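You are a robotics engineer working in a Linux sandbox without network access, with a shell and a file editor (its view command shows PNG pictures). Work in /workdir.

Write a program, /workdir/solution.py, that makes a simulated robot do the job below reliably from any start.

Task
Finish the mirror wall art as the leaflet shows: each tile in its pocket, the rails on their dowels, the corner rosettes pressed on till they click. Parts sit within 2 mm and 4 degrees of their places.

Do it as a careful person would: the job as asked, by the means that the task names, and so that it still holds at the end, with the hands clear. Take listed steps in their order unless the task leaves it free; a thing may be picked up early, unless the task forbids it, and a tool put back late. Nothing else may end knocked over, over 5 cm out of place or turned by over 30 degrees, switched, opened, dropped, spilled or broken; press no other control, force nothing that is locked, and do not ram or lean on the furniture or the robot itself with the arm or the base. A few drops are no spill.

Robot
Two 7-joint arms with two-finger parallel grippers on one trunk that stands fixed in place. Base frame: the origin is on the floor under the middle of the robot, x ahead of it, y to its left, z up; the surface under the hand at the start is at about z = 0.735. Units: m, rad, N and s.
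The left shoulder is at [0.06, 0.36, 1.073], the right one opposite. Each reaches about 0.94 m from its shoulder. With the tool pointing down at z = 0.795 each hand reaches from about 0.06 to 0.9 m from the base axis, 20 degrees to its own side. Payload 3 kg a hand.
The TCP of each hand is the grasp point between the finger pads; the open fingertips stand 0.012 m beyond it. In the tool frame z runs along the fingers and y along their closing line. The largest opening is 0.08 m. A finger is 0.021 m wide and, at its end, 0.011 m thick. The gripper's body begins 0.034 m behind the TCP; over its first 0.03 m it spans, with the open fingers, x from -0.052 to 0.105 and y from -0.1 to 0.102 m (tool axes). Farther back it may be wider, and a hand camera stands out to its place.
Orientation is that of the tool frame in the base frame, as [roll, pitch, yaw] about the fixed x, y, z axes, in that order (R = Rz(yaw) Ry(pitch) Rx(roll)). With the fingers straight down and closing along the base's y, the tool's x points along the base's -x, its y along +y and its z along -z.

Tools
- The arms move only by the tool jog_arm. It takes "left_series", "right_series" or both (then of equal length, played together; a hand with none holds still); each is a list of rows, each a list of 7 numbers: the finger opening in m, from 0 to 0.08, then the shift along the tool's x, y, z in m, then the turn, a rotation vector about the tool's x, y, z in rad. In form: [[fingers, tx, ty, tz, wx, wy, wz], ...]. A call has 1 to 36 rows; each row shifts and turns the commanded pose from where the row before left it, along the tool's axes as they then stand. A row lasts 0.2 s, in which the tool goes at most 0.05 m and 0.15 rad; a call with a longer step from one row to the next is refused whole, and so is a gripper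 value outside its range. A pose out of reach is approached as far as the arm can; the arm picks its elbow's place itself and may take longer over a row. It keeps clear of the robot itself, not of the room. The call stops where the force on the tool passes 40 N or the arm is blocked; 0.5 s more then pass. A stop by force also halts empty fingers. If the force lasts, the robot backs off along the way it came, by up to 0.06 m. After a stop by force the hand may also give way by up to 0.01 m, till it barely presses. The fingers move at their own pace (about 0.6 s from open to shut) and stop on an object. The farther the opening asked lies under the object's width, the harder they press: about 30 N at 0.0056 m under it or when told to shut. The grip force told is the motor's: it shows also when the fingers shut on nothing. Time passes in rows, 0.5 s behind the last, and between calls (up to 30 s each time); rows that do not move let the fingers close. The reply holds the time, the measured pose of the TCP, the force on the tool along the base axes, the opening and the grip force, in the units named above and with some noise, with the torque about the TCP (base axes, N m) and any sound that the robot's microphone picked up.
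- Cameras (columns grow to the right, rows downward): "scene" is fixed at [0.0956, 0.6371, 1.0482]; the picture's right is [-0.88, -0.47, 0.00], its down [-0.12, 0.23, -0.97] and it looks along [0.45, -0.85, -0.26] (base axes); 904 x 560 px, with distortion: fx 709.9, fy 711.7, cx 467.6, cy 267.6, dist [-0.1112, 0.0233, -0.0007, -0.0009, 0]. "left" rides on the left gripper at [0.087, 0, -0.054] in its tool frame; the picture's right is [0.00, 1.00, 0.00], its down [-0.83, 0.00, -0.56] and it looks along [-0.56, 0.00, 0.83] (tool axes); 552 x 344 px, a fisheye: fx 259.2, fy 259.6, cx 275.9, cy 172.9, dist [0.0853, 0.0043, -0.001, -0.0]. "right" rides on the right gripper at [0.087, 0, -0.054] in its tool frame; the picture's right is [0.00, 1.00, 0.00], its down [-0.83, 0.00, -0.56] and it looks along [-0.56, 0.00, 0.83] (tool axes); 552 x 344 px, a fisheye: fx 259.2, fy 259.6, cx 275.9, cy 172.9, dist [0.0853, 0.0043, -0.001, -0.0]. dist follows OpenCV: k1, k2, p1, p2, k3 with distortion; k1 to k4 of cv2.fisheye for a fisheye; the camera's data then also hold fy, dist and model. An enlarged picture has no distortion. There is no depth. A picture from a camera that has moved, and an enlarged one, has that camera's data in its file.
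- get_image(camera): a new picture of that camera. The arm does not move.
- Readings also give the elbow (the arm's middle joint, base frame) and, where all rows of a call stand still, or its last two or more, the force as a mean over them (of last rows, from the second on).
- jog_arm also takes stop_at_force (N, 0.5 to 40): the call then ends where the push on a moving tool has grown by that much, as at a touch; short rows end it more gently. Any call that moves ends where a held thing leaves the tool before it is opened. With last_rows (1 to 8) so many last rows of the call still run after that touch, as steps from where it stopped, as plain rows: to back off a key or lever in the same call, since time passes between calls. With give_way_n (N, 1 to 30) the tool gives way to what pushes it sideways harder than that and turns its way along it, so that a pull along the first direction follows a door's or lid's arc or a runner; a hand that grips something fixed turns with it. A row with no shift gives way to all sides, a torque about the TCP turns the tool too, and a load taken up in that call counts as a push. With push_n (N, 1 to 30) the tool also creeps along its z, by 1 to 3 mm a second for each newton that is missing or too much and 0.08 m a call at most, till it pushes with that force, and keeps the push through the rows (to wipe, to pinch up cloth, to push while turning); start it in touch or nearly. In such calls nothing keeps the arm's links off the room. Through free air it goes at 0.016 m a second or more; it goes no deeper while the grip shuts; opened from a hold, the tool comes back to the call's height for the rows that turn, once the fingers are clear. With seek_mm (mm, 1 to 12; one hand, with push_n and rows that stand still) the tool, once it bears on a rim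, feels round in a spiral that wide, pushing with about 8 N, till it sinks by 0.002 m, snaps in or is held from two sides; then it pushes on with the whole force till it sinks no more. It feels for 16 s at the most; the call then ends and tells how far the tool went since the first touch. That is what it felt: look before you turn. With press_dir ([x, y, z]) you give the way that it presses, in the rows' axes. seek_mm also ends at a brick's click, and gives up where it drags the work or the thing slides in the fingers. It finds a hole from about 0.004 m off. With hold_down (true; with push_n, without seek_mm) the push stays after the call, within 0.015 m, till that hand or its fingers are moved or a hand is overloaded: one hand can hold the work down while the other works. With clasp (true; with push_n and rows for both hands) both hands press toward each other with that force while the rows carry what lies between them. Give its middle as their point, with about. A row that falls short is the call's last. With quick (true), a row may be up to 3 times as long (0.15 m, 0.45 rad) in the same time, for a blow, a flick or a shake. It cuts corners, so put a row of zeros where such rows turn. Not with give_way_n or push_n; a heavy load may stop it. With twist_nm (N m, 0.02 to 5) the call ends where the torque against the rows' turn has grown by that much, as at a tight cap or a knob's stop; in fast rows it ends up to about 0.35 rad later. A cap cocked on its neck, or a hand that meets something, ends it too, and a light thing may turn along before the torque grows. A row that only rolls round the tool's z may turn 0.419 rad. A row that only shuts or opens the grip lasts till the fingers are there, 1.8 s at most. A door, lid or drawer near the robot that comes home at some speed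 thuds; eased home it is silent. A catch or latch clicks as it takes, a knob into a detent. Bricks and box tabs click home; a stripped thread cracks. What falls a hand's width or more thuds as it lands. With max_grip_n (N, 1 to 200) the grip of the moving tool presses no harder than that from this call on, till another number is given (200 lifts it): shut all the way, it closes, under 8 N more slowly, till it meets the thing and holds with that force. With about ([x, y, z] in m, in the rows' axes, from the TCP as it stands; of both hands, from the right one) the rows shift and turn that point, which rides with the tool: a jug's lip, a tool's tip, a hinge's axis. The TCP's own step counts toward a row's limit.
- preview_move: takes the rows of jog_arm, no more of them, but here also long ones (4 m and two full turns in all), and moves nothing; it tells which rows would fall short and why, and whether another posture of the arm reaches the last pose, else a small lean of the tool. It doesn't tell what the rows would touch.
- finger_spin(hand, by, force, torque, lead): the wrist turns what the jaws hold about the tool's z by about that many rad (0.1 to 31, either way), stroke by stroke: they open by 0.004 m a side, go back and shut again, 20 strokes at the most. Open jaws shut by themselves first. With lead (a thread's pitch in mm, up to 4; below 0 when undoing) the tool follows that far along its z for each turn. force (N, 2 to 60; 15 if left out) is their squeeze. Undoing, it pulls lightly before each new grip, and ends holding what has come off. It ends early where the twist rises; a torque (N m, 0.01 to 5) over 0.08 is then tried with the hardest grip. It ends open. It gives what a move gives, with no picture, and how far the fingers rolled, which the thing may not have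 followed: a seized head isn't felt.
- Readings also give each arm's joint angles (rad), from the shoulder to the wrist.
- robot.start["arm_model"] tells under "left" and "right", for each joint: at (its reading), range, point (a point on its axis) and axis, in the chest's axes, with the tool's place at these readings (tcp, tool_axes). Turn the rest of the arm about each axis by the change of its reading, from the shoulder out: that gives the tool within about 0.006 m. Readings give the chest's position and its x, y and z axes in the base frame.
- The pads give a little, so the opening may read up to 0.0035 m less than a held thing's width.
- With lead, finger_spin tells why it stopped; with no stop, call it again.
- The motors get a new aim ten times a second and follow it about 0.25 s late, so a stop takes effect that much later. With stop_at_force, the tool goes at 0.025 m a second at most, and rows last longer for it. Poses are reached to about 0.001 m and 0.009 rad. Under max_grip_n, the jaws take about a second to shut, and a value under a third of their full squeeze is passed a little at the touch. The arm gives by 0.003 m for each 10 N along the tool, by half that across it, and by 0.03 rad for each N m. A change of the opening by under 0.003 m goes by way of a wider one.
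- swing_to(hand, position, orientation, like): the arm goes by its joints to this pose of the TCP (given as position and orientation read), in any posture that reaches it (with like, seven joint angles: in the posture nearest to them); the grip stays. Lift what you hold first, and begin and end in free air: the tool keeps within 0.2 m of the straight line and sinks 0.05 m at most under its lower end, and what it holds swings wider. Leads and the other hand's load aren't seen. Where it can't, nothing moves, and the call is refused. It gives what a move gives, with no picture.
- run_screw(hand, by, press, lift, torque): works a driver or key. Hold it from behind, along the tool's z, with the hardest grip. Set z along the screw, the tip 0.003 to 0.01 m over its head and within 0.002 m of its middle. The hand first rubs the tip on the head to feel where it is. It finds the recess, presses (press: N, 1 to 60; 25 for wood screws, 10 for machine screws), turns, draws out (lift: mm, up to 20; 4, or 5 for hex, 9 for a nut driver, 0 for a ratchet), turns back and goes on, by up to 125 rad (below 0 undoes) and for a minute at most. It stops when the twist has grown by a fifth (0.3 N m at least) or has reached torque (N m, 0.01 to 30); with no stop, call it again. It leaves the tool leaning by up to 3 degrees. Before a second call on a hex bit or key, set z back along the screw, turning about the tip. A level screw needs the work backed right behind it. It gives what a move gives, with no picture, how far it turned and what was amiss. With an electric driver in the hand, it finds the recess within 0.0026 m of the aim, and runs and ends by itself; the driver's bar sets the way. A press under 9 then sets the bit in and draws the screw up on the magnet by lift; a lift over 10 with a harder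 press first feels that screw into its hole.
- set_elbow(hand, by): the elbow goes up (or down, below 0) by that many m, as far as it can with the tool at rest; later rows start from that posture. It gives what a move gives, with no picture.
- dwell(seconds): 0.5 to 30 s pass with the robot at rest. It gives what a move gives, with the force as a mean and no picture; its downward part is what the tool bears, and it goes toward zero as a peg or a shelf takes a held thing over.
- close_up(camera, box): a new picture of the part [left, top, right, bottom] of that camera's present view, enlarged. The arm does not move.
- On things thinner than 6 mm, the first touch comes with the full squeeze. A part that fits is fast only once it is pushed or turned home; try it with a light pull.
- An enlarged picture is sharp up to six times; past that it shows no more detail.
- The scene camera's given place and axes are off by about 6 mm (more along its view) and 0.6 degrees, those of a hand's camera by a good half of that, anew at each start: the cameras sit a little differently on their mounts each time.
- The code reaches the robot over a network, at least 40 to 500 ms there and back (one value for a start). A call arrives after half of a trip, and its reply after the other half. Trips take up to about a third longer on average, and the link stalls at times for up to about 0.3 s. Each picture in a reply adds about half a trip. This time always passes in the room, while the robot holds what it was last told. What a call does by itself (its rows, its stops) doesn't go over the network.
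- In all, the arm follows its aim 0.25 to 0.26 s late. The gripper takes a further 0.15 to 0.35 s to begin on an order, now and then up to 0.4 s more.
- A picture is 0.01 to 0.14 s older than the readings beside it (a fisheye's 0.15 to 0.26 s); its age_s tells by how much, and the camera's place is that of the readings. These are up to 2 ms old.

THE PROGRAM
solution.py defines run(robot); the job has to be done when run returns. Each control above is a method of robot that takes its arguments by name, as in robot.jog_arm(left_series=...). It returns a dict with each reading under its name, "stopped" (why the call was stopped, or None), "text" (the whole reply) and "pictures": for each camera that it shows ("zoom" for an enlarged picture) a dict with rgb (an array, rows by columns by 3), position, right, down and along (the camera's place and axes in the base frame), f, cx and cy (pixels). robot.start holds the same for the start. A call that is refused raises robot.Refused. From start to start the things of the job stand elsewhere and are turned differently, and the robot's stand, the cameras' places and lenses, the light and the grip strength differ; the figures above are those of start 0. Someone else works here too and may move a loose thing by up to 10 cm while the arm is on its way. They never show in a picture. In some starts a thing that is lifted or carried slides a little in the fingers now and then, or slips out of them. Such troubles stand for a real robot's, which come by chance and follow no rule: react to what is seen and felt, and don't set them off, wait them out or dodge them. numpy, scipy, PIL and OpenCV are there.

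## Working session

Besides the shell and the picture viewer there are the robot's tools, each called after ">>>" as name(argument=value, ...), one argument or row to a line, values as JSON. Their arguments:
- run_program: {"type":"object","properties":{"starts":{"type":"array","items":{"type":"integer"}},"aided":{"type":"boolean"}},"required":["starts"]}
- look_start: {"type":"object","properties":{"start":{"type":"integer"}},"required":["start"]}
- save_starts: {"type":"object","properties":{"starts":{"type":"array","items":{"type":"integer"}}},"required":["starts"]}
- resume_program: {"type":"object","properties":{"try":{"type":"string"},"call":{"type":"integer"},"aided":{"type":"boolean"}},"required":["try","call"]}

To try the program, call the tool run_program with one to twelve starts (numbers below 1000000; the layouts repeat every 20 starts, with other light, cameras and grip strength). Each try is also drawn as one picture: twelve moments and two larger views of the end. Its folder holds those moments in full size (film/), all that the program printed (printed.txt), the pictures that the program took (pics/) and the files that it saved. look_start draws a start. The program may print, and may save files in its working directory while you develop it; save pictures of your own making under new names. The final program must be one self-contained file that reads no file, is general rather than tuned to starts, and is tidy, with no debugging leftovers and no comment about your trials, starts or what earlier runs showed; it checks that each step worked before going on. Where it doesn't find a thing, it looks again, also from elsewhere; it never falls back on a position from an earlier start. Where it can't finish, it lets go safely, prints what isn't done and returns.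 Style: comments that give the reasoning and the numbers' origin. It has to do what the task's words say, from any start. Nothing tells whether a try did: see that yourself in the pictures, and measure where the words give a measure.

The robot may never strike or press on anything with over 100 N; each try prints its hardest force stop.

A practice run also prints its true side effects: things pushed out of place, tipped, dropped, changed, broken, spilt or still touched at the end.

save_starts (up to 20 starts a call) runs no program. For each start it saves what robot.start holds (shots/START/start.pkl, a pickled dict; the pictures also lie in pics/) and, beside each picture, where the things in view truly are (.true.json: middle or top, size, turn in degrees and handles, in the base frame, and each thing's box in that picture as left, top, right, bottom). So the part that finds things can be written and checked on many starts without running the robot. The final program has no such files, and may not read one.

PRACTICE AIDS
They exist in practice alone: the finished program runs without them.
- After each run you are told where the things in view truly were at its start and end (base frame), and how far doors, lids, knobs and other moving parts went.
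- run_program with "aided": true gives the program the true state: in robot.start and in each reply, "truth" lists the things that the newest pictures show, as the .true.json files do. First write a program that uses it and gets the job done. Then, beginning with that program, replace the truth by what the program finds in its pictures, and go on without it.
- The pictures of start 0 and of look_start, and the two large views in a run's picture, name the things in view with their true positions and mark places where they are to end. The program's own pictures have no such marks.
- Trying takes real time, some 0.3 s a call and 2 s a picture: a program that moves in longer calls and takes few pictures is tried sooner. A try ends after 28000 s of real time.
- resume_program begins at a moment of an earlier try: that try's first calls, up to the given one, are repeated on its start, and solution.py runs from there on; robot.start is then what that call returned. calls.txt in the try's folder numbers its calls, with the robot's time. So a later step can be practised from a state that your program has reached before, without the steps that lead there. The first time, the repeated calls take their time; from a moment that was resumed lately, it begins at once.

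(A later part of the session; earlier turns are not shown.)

>>> run_program(
  starts=[127,123,124,130,122,125,135,137,149,131],
  aided=true,
)

```text
start 127: the program ran to its end; ended at 1417 s after 692 calls; force stops 0; side effects: none; picture: runs/055_start127/film.png
truly, at the start (base frame, m): painted art panel middle [0.425, -0.227, 0.745], turned -84.0 degrees; gold mirror tile middle [0.592, 0.18, 0.742], turned -171.0 degrees; black mirror tile middle [0.444, 0.017, 0.742], turned -140.0 degrees; silver mirror tile middle [0.425, 0.161, 0.742], turned 29.0 degrees; silver mirror tile middle [0.306, 0.116, 0.742], turned 93.0 degrees; gold mirror tile middle [0.33, 0.034, 0.742], turned -11.0 degrees; silver mirror tile middle [0.523, 0.081, 0.742], turned 148.0 degrees; black mirror tile middle [0.536, 0.008, 0.742], turned -26.0 degrees; black mirror tile middle [0.399, 0.095, 0.742], turned 172.0 degrees; silver mirror tile middle [0.394, -0.037, 0.742], turned -174.0 degrees; gold mirror tile middle [0.701, 0.12, 0.742], turned -159.0 degrees; long frame rail middle [0.403, -0.425, 0.746], turned -3.0 degrees; long frame rail middle [0.428, -0.489, 0.746], turned 1.0 degrees; short frame rail middle [0.383, -0.528, 0.746], turned 0.0 degrees; short frame rail middle [0.441, -0.584, 0.746], turned 5.0 degrees; corner rosette middle [0.62, -0.109, 0.754], turned -26.0 degrees
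truly, at the end (base frame, m): painted art panel middle [0.425, -0.227, 0.745], turned -83.0 degrees; gold mirror tile middle [0.442, -0.146, 0.758], turned -71.0 degrees; black mirror tile middle [0.454, -0.18, 0.758], turned -72.0 degrees; silver mirror tile middle [0.469, -0.224, 0.758], turned -71.0 degrees; silver mirror tile middle [0.401, -0.155, 0.758], turned -72.0 degrees; gold mirror tile middle [0.415, -0.201, 0.758], turned -71.0 degrees; silver mirror tile middle [0.433, -0.253, 0.758], turned -71.0 degrees; black mirror tile middle [0.448, -0.293, 0.758], turned -71.0 degrees; black mirror tile middle [0.379, -0.225, 0.758], turned -71.0 degrees; silver mirror tile middle [0.394, -0.271, 0.758], turned -72.0 degrees; gold mirror tile middle [0.406, -0.306, 0.758], turned -71.0 degrees; long frame rail middle [0.52, -0.217, 0.755], turned 97.0 degrees; long frame rail middle [0.33, -0.238, 0.755], turned 97.0 degrees; short frame rail middle [0.441, -0.363, 0.755], turned 6.0 degrees; short frame rail middle [0.41, -0.092, 0.755], turned 7.0 degrees; corner rosette middle [0.505, -0.081, 0.763], turned -18.0 degrees
Looking again: injected drop.
Looking again: injected drop.
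Looking again: injected drop.
Looking again: injected drop.
Looking again: injected drop.
Looking again: injected drop.
The wall art is finished.

start 123: the program ran to its end; ended at 1783 s after 904 calls; force stops 0; side effects: none; picture: runs/055_start123/film.png
truly, at the start (base frame, m): painted art panel middle [0.528, -0.232, 0.745], turned 86.0 degrees; gold mirror tile middle [0.533, 0.242, 0.742], turned -162.0 degrees; black mirror tile middle [0.619, 0.003, 0.742], turned 15.0 degrees; silver mirror tile middle [0.831, 0.017, 0.742], turned 41.0 degrees; silver mirror tile middle [0.428, 0.094, 0.742], turned -88.0 degrees; gold mirror tile middle [0.448, -0.015, 0.742], turned 34.0 degrees; silver mirror tile middle [0.404, 0.223, 0.742], turned 113.0 degrees; black mirror tile middle [0.492, 0.162, 0.742], turned 2.0 degrees; black mirror tile middle [0.518, 0.073, 0.742], turned 4.0 degrees; silver mirror tile middle [0.707, 0.067, 0.742], turned 29.0 degrees; gold mirror tile middle [0.732, -0.094, 0.742], turned -89.0 degrees; long frame rail middle [0.526, -0.422, 0.746], turned -2.0 degrees; long frame rail middle [0.518, -0.469, 0.746], turned -4.0 degrees; short frame rail middle [0.473, -0.538, 0.746], turned -2.0 degrees; short frame rail middle [0.486, -0.597, 0.746], turned -7.0 degrees; corner rosette middle [0.589, 0.081, 0.754], turned -92.0 degrees
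truly, at the end (base frame, m): painted art panel middle [0.528, -0.232, 0.745], turned 86.0 degrees; gold mirror tile middle [0.496, -0.311, 0.758], turned 98.0 degrees; black mirror tile middle [0.492, -0.272, 0.758], turned 98.0 degrees; silver mirror tile middle [0.484, -0.226, 0.758], turned 98.0 degrees; silver mirror tile middle [0.539, -0.307, 0.758], turned 98.0 degrees; gold mirror tile middle [0.531, -0.259, 0.758], turned 98.0 degrees; silver mirror tile middle [0.523, -0.205, 0.758], turned 98.0 degrees; black mirror tile middle [0.517, -0.163, 0.758], turned 98.0 degrees; black mirror tile middle [0.572, -0.243, 0.758], turned 98.0 degrees; silver mirror tile middle [0.565, -0.194, 0.758], turned 98.0 degrees; gold mirror tile middle [0.561, -0.156, 0.758], turned 98.0 degrees; long frame rail middle [0.432, -0.226, 0.755], turned 87.0 degrees; long frame rail middle [0.624, -0.238, 0.755], turned 86.0 degrees; short frame rail middle [0.519, -0.367, 0.755], turned -4.0 degrees; short frame rail middle [0.536, -0.096, 0.755], turned -4.0 degrees; corner rosette middle [0.615, -0.374, 0.763], turned -158.0 degrees
Looking again: injected drop.
Looking again: injected drop.
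Looking again: injected drop.
Looking again: injected drop.
Looking again: injected drop.
Looking again: injected drop.
The wall art is finished.

start 124: the program ran to its end; ended at 2445 s after 1162 calls; force stops 3, the hardest at 40 N; side effects: none; picture: runs/055_start124/film.png
truly, at the start (base frame, m): painted art panel middle [0.355, -0.243, 0.745], turned -87.0 degrees; gold mirror tile middle [0.607, 0.153, 0.742], turned 65.0 degrees; black mirror tile middle [0.513, -0.06, 0.742], turned -76.0 degrees; silver mirror tile middle [0.479, 0.216, 0.742], turned -27.0 degrees; silver mirror tile middle [0.29, 0.064, 0.742], turned 80.0 degrees; gold mirror tile middle [0.285, -0.013, 0.742], turned -89.0 degrees; silver mirror tile middle [0.417, 0.018, 0.742], turned -55.0 degrees; black mirror tile middle [0.347, 0.188, 0.742], turned -111.0 degrees; black mirror tile middle [0.505, 0.152, 0.742], turned 35.0 degrees; silver mirror tile middle [0.429, 0.164, 0.742], turned -9.0 degrees; gold mirror tile middle [0.349, -0.006, 0.742], turned -88.0 degrees; long frame rail middle [0.361, -0.434, 0.746], turned 3.0 degrees; long frame rail middle [0.422, -0.508, 0.746], turned -1.0 degrees; short frame rail middle [0.312, -0.623, 0.746], turned 3.0 degrees; short frame rail middle [0.428, -0.563, 0.746], turned 5.0 degrees; corner rosette middle [0.578, -0.104, 0.754], turned -129.0 degrees
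truly, at the end (base frame, m): painted art panel middle [0.355, -0.243, 0.745], turned -87.0 degrees; gold mirror tile middle [0.376, -0.162, 0.758], turned -74.0 degrees; black mirror tile middle [0.386, -0.198, 0.758], turned -74.0 degrees; silver mirror tile middle [0.398, -0.242, 0.758], turned -74.0 degrees; silver mirror tile middle [0.335, -0.169, 0.758], turned -75.0 degrees; gold mirror tile middle [0.346, -0.216, 0.758], turned -75.0 degrees; silver mirror tile middle [0.362, -0.268, 0.758], turned -74.0 degrees; black mirror tile middle [0.373, -0.311, 0.758], turned -75.0 degrees; black mirror tile middle [0.308, -0.238, 0.758], turned -74.0 degrees; silver mirror tile middle [0.322, -0.284, 0.758], turned -74.0 degrees; gold mirror tile middle [0.332, -0.32, 0.758], turned -74.0 degrees; long frame rail middle [0.45, -0.237, 0.755], turned 93.0 degrees; long frame rail middle [0.258, -0.248, 0.755], turned -86.0 degrees; short frame rail middle [0.363, -0.378, 0.755], turned 3.0 degrees; short frame rail middle [0.346, -0.107, 0.755], turned 4.0 degrees; corner rosette middle [0.459, -0.372, 0.763], turned -178.0 degrees
Looking again: the left arm stopped in row 4 (left hand): the force on the tool passed its limit at 40 N (the readings are from after the stop); the commanded pose is now the measured one.
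Looking again: injected drop.
Looking again: the short rail has been moved.
Looking again: the right arm stopped in row 11 (right hand): the arm was blocked (arm near the robot's body); the commanded pose is now the measured one.
Looking again: injected drop.
Looking again: injected drop.
Looking again: injected drop.
Looking again: injected drop.
Looking again: injected drop.
Looking again: the right arm stopped in row 23 (right hand): the force on the tool passed its limit at 40 N (the readings are from after the stop); the commanded pose is now the measured one.
Looking again: the fingers have missed the rosette on its side.
Looking again: the right arm stopped in row 15 (right hand): the force on the tool passed its limit at 40 N (the readings are from after the stop); the commanded pose is now the measured one.
The wall art is finished.

start 130: the program ran to its end; ended at 1908 s after 938 calls; force stops 0; side effects: none; picture: runs/055_start130/film.png
truly, at the start (base frame, m): painted art panel middle [0.563, -0.287, 0.745], turned -89.0 degrees; gold mirror tile middle [0.473, 0.12, 0.742], turned -74.0 degrees; black mirror tile middle [0.538, 0.09, 0.742], turned -20.0 degrees; silver mirror tile middle [0.548, 0.177, 0.742], turned -85.0 degrees; silver mirror tile middle [0.491, 0.016, 0.742], turned 89.0 degrees; gold mirror tile middle [0.47, -0.066, 0.742], turned -89.0 degrees; silver mirror tile middle [0.488, 0.205, 0.742], turned 62.0 degrees; black mirror tile middle [0.698, 0.066, 0.742], turned 4.0 degrees; black mirror tile middle [0.639, -0.034, 0.742], turned 3.0 degrees; silver mirror tile middle [0.778, 0.094, 0.742], turned 160.0 degrees; gold mirror tile middle [0.717, -0.016, 0.742], turned -145.0 degrees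; long frame rail middle [0.582, -0.47, 0.746], turned -3.0 degrees; long frame rail middle [0.586, -0.523, 0.746], turned 0.0 degrees; short frame rail middle [0.593, -0.58, 0.746], turned 10.0 degrees; short frame rail middle [0.517, -0.633, 0.746], turned 178.0 degrees; corner rosette middle [0.551, 0.027, 0.754], turned 34.0 degrees
truly, at the end (base frame, m): painted art panel middle [0.563, -0.287, 0.745], turned -89.0 degrees; gold mirror tile middle [0.588, -0.208, 0.758], turned -76.0 degrees; black mirror tile middle [0.596, -0.244, 0.758], turned -77.0 degrees; silver mirror tile middle [0.607, -0.289, 0.758], turned -77.0 degrees; silver mirror tile middle [0.546, -0.213, 0.758], turned -77.0 degrees; gold mirror tile middle [0.557, -0.26, 0.758], turned -76.0 degrees; silver mirror tile middle [0.569, -0.313, 0.758], turned -77.0 degrees; black mirror tile middle [0.58, -0.355, 0.758], turned -76.0 degrees; black mirror tile middle [0.518, -0.282, 0.758], turned -76.0 degrees; silver mirror tile middle [0.529, -0.328, 0.758], turned -77.0 degrees; gold mirror tile middle [0.537, -0.365, 0.758], turned -77.0 degrees; long frame rail middle [0.659, -0.285, 0.755], turned 92.0 degrees; long frame rail middle [0.467, -0.29, 0.755], turned 91.0 degrees; short frame rail middle [0.559, -0.151, 0.755], turned 1.0 degrees; short frame rail middle [0.567, -0.423, 0.755], turned -178.0 degrees; corner rosette middle [0.663, -0.421, 0.763], turned -14.0 degrees
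Looking again: the long rail is not in its seat.
Looking again: injected drop.
Looking again: injected drop.
Looking again: injected drop.
Looking again: injected drop.
Looking again: injected drop.
Looking again: injected drop.
The wall art is finished.

start 122: the program ran to its end; ended at 1592 s after 777 calls; force stops 0; side effects: none; picture: runs/055_start122/film.png
truly, at the start (base frame, m): painted art panel middle [0.52, -0.246, 0.745], turned -91.0 degrees; gold mirror tile middle [0.56, 0.038, 0.742], turned 77.0 degrees; black mirror tile middle [0.526, 0.158, 0.742], turned -17.0 degrees; silver mirror tile middle [0.743, 0.126, 0.742], turned 119.0 degrees; silver mirror tile middle [0.409, 0.055, 0.742], turned 97.0 degrees; gold mirror tile middle [0.415, 0.238, 0.742], turned -152.0 degrees; silver mirror tile middle [0.473, 0.059, 0.742], turned -129.0 degrees; black mirror tile middle [0.709, -0.053, 0.742], turned 150.0 degrees; black mirror tile middle [0.39, 0.152, 0.742], turned 126.0 degrees; silver mirror tile middle [0.732, 0.06, 0.742], turned -153.0 degrees; gold mirror tile middle [0.45, -0.041, 0.742], turned -28.0 degrees; long frame rail middle [0.532, -0.424, 0.746], turned 0.0 degrees; long frame rail middle [0.567, -0.473, 0.746], turned -5.0 degrees; short frame rail middle [0.546, -0.556, 0.746], turned 0.0 degrees; short frame rail middle [0.539, -0.612, 0.746], turned 8.0 degrees; corner rosette middle [0.639, 0.024, 0.754], turned 89.0 degrees
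truly, at the end (base frame, m): painted art panel middle [0.522, -0.246, 0.745], turned -91.0 degrees; gold mirror tile middle [0.549, -0.166, 0.758], turned -80.0 degrees; black mirror tile middle [0.556, -0.203, 0.758], turned -79.0 degrees; silver mirror tile middle [0.564, -0.25, 0.758], turned -79.0 degrees; silver mirror tile middle [0.506, -0.17, 0.758], turned -79.0 degrees; gold mirror tile middle [0.517, -0.218, 0.758], turned -79.0 degrees; silver mirror tile middle [0.526, -0.272, 0.758], turned -79.0 degrees; black mirror tile middle [0.536, -0.316, 0.758], turned -79.0 degrees; black mirror tile middle [0.476, -0.237, 0.758], turned -79.0 degrees; silver mirror tile middle [0.485, -0.284, 0.758], turned -79.0 degrees; gold mirror tile middle [0.493, -0.322, 0.758], turned -79.0 degrees; long frame rail middle [0.425, -0.244, 0.755], turned 89.0 degrees; long frame rail middle [0.617, -0.248, 0.755], turned 89.0 degrees; short frame rail middle [0.519, -0.382, 0.755], turned -1.0 degrees; short frame rail middle [0.525, -0.11, 0.755], turned -1.0 degrees; corner rosette middle [0.428, -0.108, 0.763], turned 88.0 degrees
Looking again: injected drop.
Looking again: injected drop.
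Looking again: injected drop.
Looking again: injected drop.
Looking again: injected drop.
Looking again: injected drop.
The wall art is finished.

start 125: the program ran to its end; ended at 2944 s after 1292 calls; force stops 0; side effects: none; picture: runs/055_start125/film.png
truly, at the start (base frame, m): painted art panel middle [0.525, -0.23, 0.745], turned -90.0 degrees; gold mirror tile middle [0.656, 0.037, 0.742], turned -180.0 degrees; black mirror tile middle [0.605, 0.192, 0.742], turned -70.0 degrees; silver mirror tile middle [0.409, -0.031, 0.742], turned 23.0 degrees; silver mirror tile middle [0.421, 0.202, 0.742], turned -11.0 degrees; gold mirror tile middle [0.545, -0.018, 0.742], turned 108.0 degrees; silver mirror tile middle [0.562, 0.123, 0.742], turned 74.0 degrees; black mirror tile middle [0.428, 0.054, 0.742], turned 96.0 degrees; black mirror tile middle [0.377, -0.158, 0.742], turned 100.0 degrees; silver mirror tile middle [0.485, 0.051, 0.742], turned 82.0 degrees; gold mirror tile middle [0.714, 0.102, 0.742], turned -5.0 degrees; long frame rail middle [0.509, -0.421, 0.746], turned 3.0 degrees; long frame rail middle [0.595, -0.467, 0.746], turned -1.0 degrees; short frame rail middle [0.572, -0.512, 0.746], turned 5.0 degrees; short frame rail middle [0.505, -0.562, 0.746], turned 5.0 degrees; corner rosette middle [0.704, -0.172, 0.754], turned 40.0 degrees
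truly, at the end (base frame, m): painted art panel middle [0.526, -0.23, 0.745], turned -90.0 degrees; gold mirror tile middle [0.551, -0.151, 0.758], turned -78.0 degrees; black mirror tile middle [0.559, -0.186, 0.758], turned -78.0 degrees; silver mirror tile middle [0.569, -0.233, 0.758], turned -78.0 degrees; silver mirror tile middle [0.51, -0.155, 0.758], turned -78.0 degrees; gold mirror tile middle [0.52, -0.202, 0.758], turned -78.0 degrees; silver mirror tile middle [0.532, -0.256, 0.758], turned -78.0 degrees; black mirror tile middle [0.541, -0.298, 0.758], turned -78.0 degrees; black mirror tile middle [0.48, -0.222, 0.758], turned -78.0 degrees; silver mirror tile middle [0.49, -0.27, 0.758], turned -78.0 degrees; gold mirror tile middle [0.498, -0.306, 0.758], turned -78.0 degrees; long frame rail middle [0.43, -0.23, 0.755], turned 90.0 degrees; long frame rail middle [0.622, -0.229, 0.755], turned -90.0 degrees; short frame rail middle [0.526, -0.366, 0.755], turned 1.0 degrees; short frame rail middle [0.525, -0.094, 0.755], turned 0.0 degrees; corner rosette middle [0.767, -0.123, 0.755], turned 169.0 degrees
Looking again: something is in the way of the fingers at the gold tile 47 x 20.
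Looking again: injected drop.
Looking again: something is in the way of the fingers at the long rail on its side.
Looking again: something is in the way of the fingers at the long rail on its side.
Looking again: the short rail has slipped out of the hand.
Looking again: injected drop.
Looking again: injected drop.
Looking again: injected drop.
Looking again: injected drop.
Looking again: injected drop.
Looking again: no part for step 6 is found.
Looking again: no part for step 6 is found.
Looking again: no part for step 6 is found.
Looking again: no part for step 6 is found.
Looking again: no part for step 6 is found.
Looking again: dev stop.
Not done: rosette

start 135: the program ran to its end; ended at 2931 s after 1221 calls; force stops 0; side effects: none; picture: runs/055_start135/film.png
truly, at the start (base frame, m): painted art panel middle [0.411, -0.207, 0.745], turned -91.0 degrees; gold mirror tile middle [0.519, 0.198, 0.742], turned 128.0 degrees; black mirror tile middle [0.604, -0.288, 0.742], turned -82.0 degrees; silver mirror tile middle [0.442, 0.145, 0.742], turned 83.0 degrees; silver mirror tile middle [0.385, 0.044, 0.742], turned 87.0 degrees; gold mirror tile middle [0.327, 0.143, 0.742], turned -15.0 degrees; silver mirror tile middle [0.617, 0.028, 0.742], turned -147.0 degrees; black mirror tile middle [0.57, -0.099, 0.742], turned -104.0 degrees; black mirror tile middle [0.336, 0.243, 0.742], turned -162.0 degrees; silver mirror tile middle [0.32, -0.009, 0.742], turned 129.0 degrees; gold mirror tile middle [0.524, 0.102, 0.742], turned -117.0 degrees; long frame rail middle [0.443, -0.427, 0.746], turned -3.0 degrees; long frame rail middle [0.434, -0.472, 0.746], turned 0.0 degrees; short frame rail middle [0.44, -0.517,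 0.746], turned -8.0 degrees; short frame rail middle [0.41, -0.589, 0.746], turned 0.0 degrees; corner rosette middle [0.581, -0.373, 0.754], turned 9.0 degrees
truly, at the end (base frame, m): painted art panel middle [0.411, -0.207, 0.745], turned -91.0 degrees; gold mirror tile middle [0.439, -0.127, 0.758], turned -79.0 degrees; black mirror tile middle [0.446, -0.164, 0.758], turned -79.0 degrees; silver mirror tile middle [0.454, -0.209, 0.758], turned -79.0 degrees; silver mirror tile middle [0.395, -0.131, 0.758], turned -79.0 degrees; gold mirror tile middle [0.405, -0.178, 0.758], turned -79.0 degrees; silver mirror tile middle [0.416, -0.232, 0.758], turned -79.0 degrees; black mirror tile middle [0.425, -0.276, 0.758], turned -79.0 degrees; black mirror tile middle [0.366, -0.199, 0.758], turned -79.0 degrees; silver mirror tile middle [0.374, -0.245, 0.758], turned -77.0 degrees; gold mirror tile middle [0.403, 0.033, 0.742], turned 68.0 degrees; long frame rail middle [0.507, -0.208, 0.755], turned 89.0 degrees; long frame rail middle [0.314, -0.205, 0.755], turned 89.0 degrees; short frame rail middle [0.409, -0.343, 0.755], turned -1.0 degrees; short frame rail middle [0.413, -0.07, 0.755], turned -1.0 degrees; corner rosette middle [0.504, -0.344, 0.763], turned 9.0 degrees
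Looking again: the gold tile 58 x 24 has slipped out of the hand.
Looking again: the gold tile 58 x 24 does not go in.
Looking again: injected drop.
Looking again: injected drop.
Looking again: the short rail has slipped out of the hand.
Looking again: injected drop.
Looking again: injected drop.
Looking again: injected drop.
Looking again: injected drop.
Looking again: no part for step 6 is found.
Looking again: no part for step 6 is found.
Looking again: no part for step 6 is found.
Looking again: no part for step 6 is found.
Looking again: dev stop.
Not done: rosette, rosette

start 137: the program ran to its end; ended at 2380 s after 1259 calls; force stops 0; side effects: none; picture: runs/055_start137/film.png
truly, at the start (base frame, m): painted art panel middle [0.401, -0.202, 0.745], turned -87.0 degrees; gold mirror tile middle [0.492, 0.14, 0.742], turned 1.0 degrees; black mirror tile middle [0.594, -0.06, 0.742], turned -57.0 degrees; silver mirror tile middle [0.332, 0.199, 0.742], turned -112.0 degrees; silver mirror tile middle [0.308, -0.007, 0.742], turned -9.0 degrees; gold mirror tile middle [0.388, 0.086, 0.742], turned -116.0 degrees; silver mirror tile middle [0.59, 0.097, 0.742], turned -95.0 degrees; black mirror tile middle [0.679, 0.136, 0.742], turned 137.0 degrees; black mirror tile middle [0.415, 0.167, 0.742], turned -106.0 degrees; silver mirror tile middle [0.557, 0.208, 0.742], turned 81.0 degrees; gold mirror tile middle [0.511, 0.07, 0.742], turned -112.0 degrees; long frame rail middle [0.447, -0.431, 0.746], turned 0.0 degrees; long frame rail middle [0.447, -0.47, 0.746], turned 2.0 degrees; short frame rail middle [0.492, -0.517, 0.746], turned 2.0 degrees; short frame rail middle [0.361, -0.579, 0.746], turned -14.0 degrees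; corner rosette middle [0.581, -0.135, 0.754], turned 75.0 degrees
truly, at the end (base frame, m): painted art panel middle [0.401, -0.202, 0.745], turned -87.0 degrees; gold mirror tile middle [0.423, -0.122, 0.758], turned -75.0 degrees; black mirror tile middle [0.432, -0.159, 0.758], turned -75.0 degrees; silver mirror tile middle [0.445, -0.203, 0.758], turned -75.0 degrees; silver mirror tile middle [0.381, -0.129, 0.758], turned -75.0 degrees; gold mirror tile middle [0.394, -0.175, 0.758], turned -75.0 degrees; silver mirror tile middle [0.409, -0.229, 0.758], turned -75.0 degrees; black mirror tile middle [0.42, -0.271, 0.758], turned -75.0 degrees; black mirror tile middle [0.355, -0.198, 0.758], turned -75.0 degrees; silver mirror tile middle [0.367, -0.244, 0.758], turned -75.0 degrees; gold mirror tile middle [0.377, -0.281, 0.758], turned -75.0 degrees; long frame rail middle [0.497, -0.198, 0.755], turned 93.0 degrees; long frame rail middle [0.305, -0.207, 0.755], turned 93.0 degrees; short frame rail middle [0.408, -0.338, 0.755], turned 3.0 degrees; short frame rail middle [0.394, -0.067, 0.755], turned 3.0 degrees; corner rosette middle [0.49, -0.062, 0.763], turned -159.0 degrees
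Looking again: the silver tile 53 x 30 has been moved.
Looking again: no part for step 2 is found.
Looking again: no part for step 3 is found.
Looking again: no part for step 3 is found.
Looking again: the silver tile 45 x 24 has been moved.
Looking again: no part for step 4 is found.
Looking again: injected drop.
Looking again: injected drop.
Looking again: injected drop.
Looking again: injected drop.
Looking again: the rosette has slipped out of the hand.
Looking again: injected drop.
Looking again: injected drop.
Looking again: the panel has moved.
Looking again: the panel has moved.
The wall art is finished.

start 149: the program ran to its end; ended at 2219 s after 962 calls; force stops 0; side effects: none; picture: runs/055_start149/film.png
truly, at the start (base frame, m): painted art panel middle [0.436, -0.238, 0.745], turned -90.0 degrees; gold mirror tile middle [0.494, 0.201, 0.742], turned -105.0 degrees; black mirror tile middle [0.5, 0.004, 0.742], turned 122.0 degrees; silver mirror tile middle [0.535, 0.131, 0.742], turned 180.0 degrees; silver mirror tile middle [0.328, 0.162, 0.742], turned -111.0 degrees; gold mirror tile middle [0.358, 0.052, 0.742], turned 98.0 degrees; silver mirror tile middle [0.433, 0.165, 0.742], turned -53.0 degrees; black mirror tile middle [0.59, 0.053, 0.742], turned 40.0 degrees; black mirror tile middle [0.558, 0.22, 0.742], turned 107.0 degrees; silver mirror tile middle [0.427, -0.029, 0.742], turned -157.0 degrees; gold mirror tile middle [0.611, -0.051, 0.742], turned 176.0 degrees; long frame rail middle [0.415, -0.421, 0.746], turned -3.0 degrees; long frame rail middle [0.421, -0.484, 0.746], turned 6.0 degrees; short frame rail middle [0.431, -0.612, 0.746], turned 177.0 degrees; short frame rail middle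 [0.444, -0.549, 0.746], turned 10.0 degrees; corner rosette middle [0.596, -0.128, 0.754], turned -16.0 degrees
truly, at the end (base frame, m): painted art panel middle [0.437, -0.237, 0.745], turned -90.0 degrees; gold mirror tile middle [0.462, -0.157, 0.758], turned -78.0 degrees; black mirror tile middle [0.47, -0.194, 0.758], turned -78.0 degrees; silver mirror tile middle [0.48, -0.239, 0.758], turned -78.0 degrees; silver mirror tile middle [0.42, -0.162, 0.758], turned -78.0 degrees; gold mirror tile middle [0.43, -0.21, 0.758], turned -78.0 degrees; silver mirror tile middle [0.443, -0.264, 0.758], turned -78.0 degrees; black mirror tile middle [0.452, -0.306, 0.758], turned -78.0 degrees; black mirror tile middle [0.391, -0.229, 0.758], turned -78.0 degrees; silver mirror tile middle [0.401, -0.277, 0.758], turned -78.0 degrees; gold mirror tile middle [0.409, -0.315, 0.758], turned -78.0 degrees; long frame rail middle [0.533, -0.237, 0.755], turned 90.0 degrees; long frame rail middle [0.34, -0.238, 0.755], turned 90.0 degrees; short frame rail middle [0.437, -0.101, 0.755], turned 180.0 degrees; short frame rail middle [0.438, -0.374, 0.755], turned 0.0 degrees; corner rosette middle [0.532, -0.101, 0.763], turned -16.0 degrees
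Looking again: injected drop.
Looking again: injected drop.
Looking again: injected drop.
Looking again: injected drop.
Looking again: injected drop.
Looking again: no part for step 6 is found.
Looking again: no part for step 6 is found.
Looking again: something is in the way of the fingers at the rosette on its side.
Looking again: injected drop.
The wall art is finished.

start 131: the program ran to its end; ended at 2480 s after 1048 calls; force stops 0; side effects: none; picture: runs/055_start131/film.png
truly, at the start (base frame, m): painted art panel middle [0.362, -0.19, 0.745], turned -88.0 degrees; gold mirror tile middle [0.416, 0.263, 0.742], turned 179.0 degrees; silver mirror tile middle [0.294, 0.07, 0.742], turned 92.0 degrees; silver mirror tile middle [0.354, 0.095, 0.742], turned -30.0 degrees; gold mirror tile middle [0.37, 0.176, 0.742], turned 42.0 degrees; silver mirror tile middle [0.562, 0.172, 0.742], turned 66.0 degrees; black mirror tile middle [0.567, -0.018, 0.742], turned -162.0 degrees; black mirror tile middle [0.495, 0.093, 0.742], turned 139.0 degrees; silver mirror tile middle [0.455, 0.184, 0.742], turned -91.0 degrees; gold mirror tile middle [0.643, 0.09, 0.742], turned -55.0 degrees; long frame rail middle [0.351, -0.378, 0.746], turned -1.0 degrees; long frame rail middle [0.414, -0.421, 0.746], turned 1.0 degrees; short frame rail middle [0.315, -0.48, 0.746], turned -6.0 degrees; short frame rail middle [0.314, -0.56, 0.746], turned -3.0 degrees; corner rosette middle [0.292, 0.0, 0.754], turned -1.0 degrees; corner rosette middle [0.424, 0.008, 0.754], turned 52.0 degrees
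truly, at the end (base frame, m): painted art panel middle [0.362, -0.19, 0.745], turned -88.0 degrees; gold mirror tile middle [0.385, -0.108, 0.758], turned -76.0 degrees; black mirror tile middle [0.394, -0.145, 0.758], turned -75.0 degrees; silver mirror tile middle [0.406, -0.192, 0.758], turned -76.0 degrees; silver mirror tile middle [0.343, -0.115, 0.758], turned -75.0 degrees; gold mirror tile middle [0.356, -0.162, 0.758], turned -76.0 degrees; silver mirror tile middle [0.369, -0.216, 0.758], turned -76.0 degrees; black mirror tile middle [0.38, -0.257, 0.758], turned -76.0 degrees; black mirror tile middle [0.316, -0.184, 0.758], turned -76.0 degrees; silver mirror tile middle [0.328, -0.231, 0.758], turned -76.0 degrees; gold mirror tile middle [0.338, -0.268, 0.758], turned -75.0 degrees; long frame rail middle [0.458, -0.187, 0.755], turned 92.0 degrees; long frame rail middle [0.266, -0.194, 0.755], turned -88.0 degrees; short frame rail middle [0.367, -0.326, 0.755], turned 3.0 degrees; short frame rail middle [0.356, -0.054, 0.755], turned 2.0 degrees; corner rosette middle [0.228, -0.048, 0.753], turned 83.0 degrees
Looking again: injected drop.
Looking again: something is in the way of the fingers at the long rail on its other side.
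Looking again: injected drop.
Looking again: injected drop.
Looking again: injected drop.
Looking again: injected drop.
Looking again: the rosette with its stem propped up has been moved.
Looking again: injected drop.
Looking again: no part for step 6 is found.
Looking again: no part for step 6 is found.
Looking again: no part for step 6 is found.
Looking again: no part for step 6 is found.
Looking again: no part for step 6 is found.
Looking again: dev stop.
Not done: rosette
```

```bash
cd /workdir; ls; wc -l src/*.py; cat dev/f.sh; cat dev/mkd.sh; ls runs | tail -15
```

```text
dev
pics
runs
shots
solution.py
src
src_ctx10a
src_ctx11a
src_ctx5
src_ctx6
src_ctx7
src_ctx8a
src_ctx9a
start0
     8 src/a_doc.py
   152 src/a_geom.py
   129 src/b_kit.py
   251 src/c_vision.py
   292 src/d_survey.py
   289 src/e_arm.py
   273 src/f_plan.py
   594 src/g_job.py
  1988 total
#!/bin/bash
# f.sh run start 'sed range' width
grep -v '^[0-9]*s c[0-9]* *\(fit\|state\|lower\|held\|room\|swing\|heard\|inspect.*<None\|inspect.*<[a-z0-9 ]* -\?0\.[0-3]\)' /workdir/runs/$1_start$2/log.txt | cut -c1-${4:-180} | sed -n "$3"
#!/bin/bash
# development build: program + tracing (+ optional extra file)
cat /workdir/src/[a-y]_*.py /workdir/dev/trace.py ${1:+/workdir/dev/$1.py} > /workdir/solution.py && python3 -c "import ast;ast.parse(open('/workdir/solution.py').read())"
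050_start131
051_start127
052_start127
053_start127
054_start127
055_start122
055_start123
055_start124
055_start125
055_start127
055_start130
055_start131
055_start135
055_start137
055_start149
```

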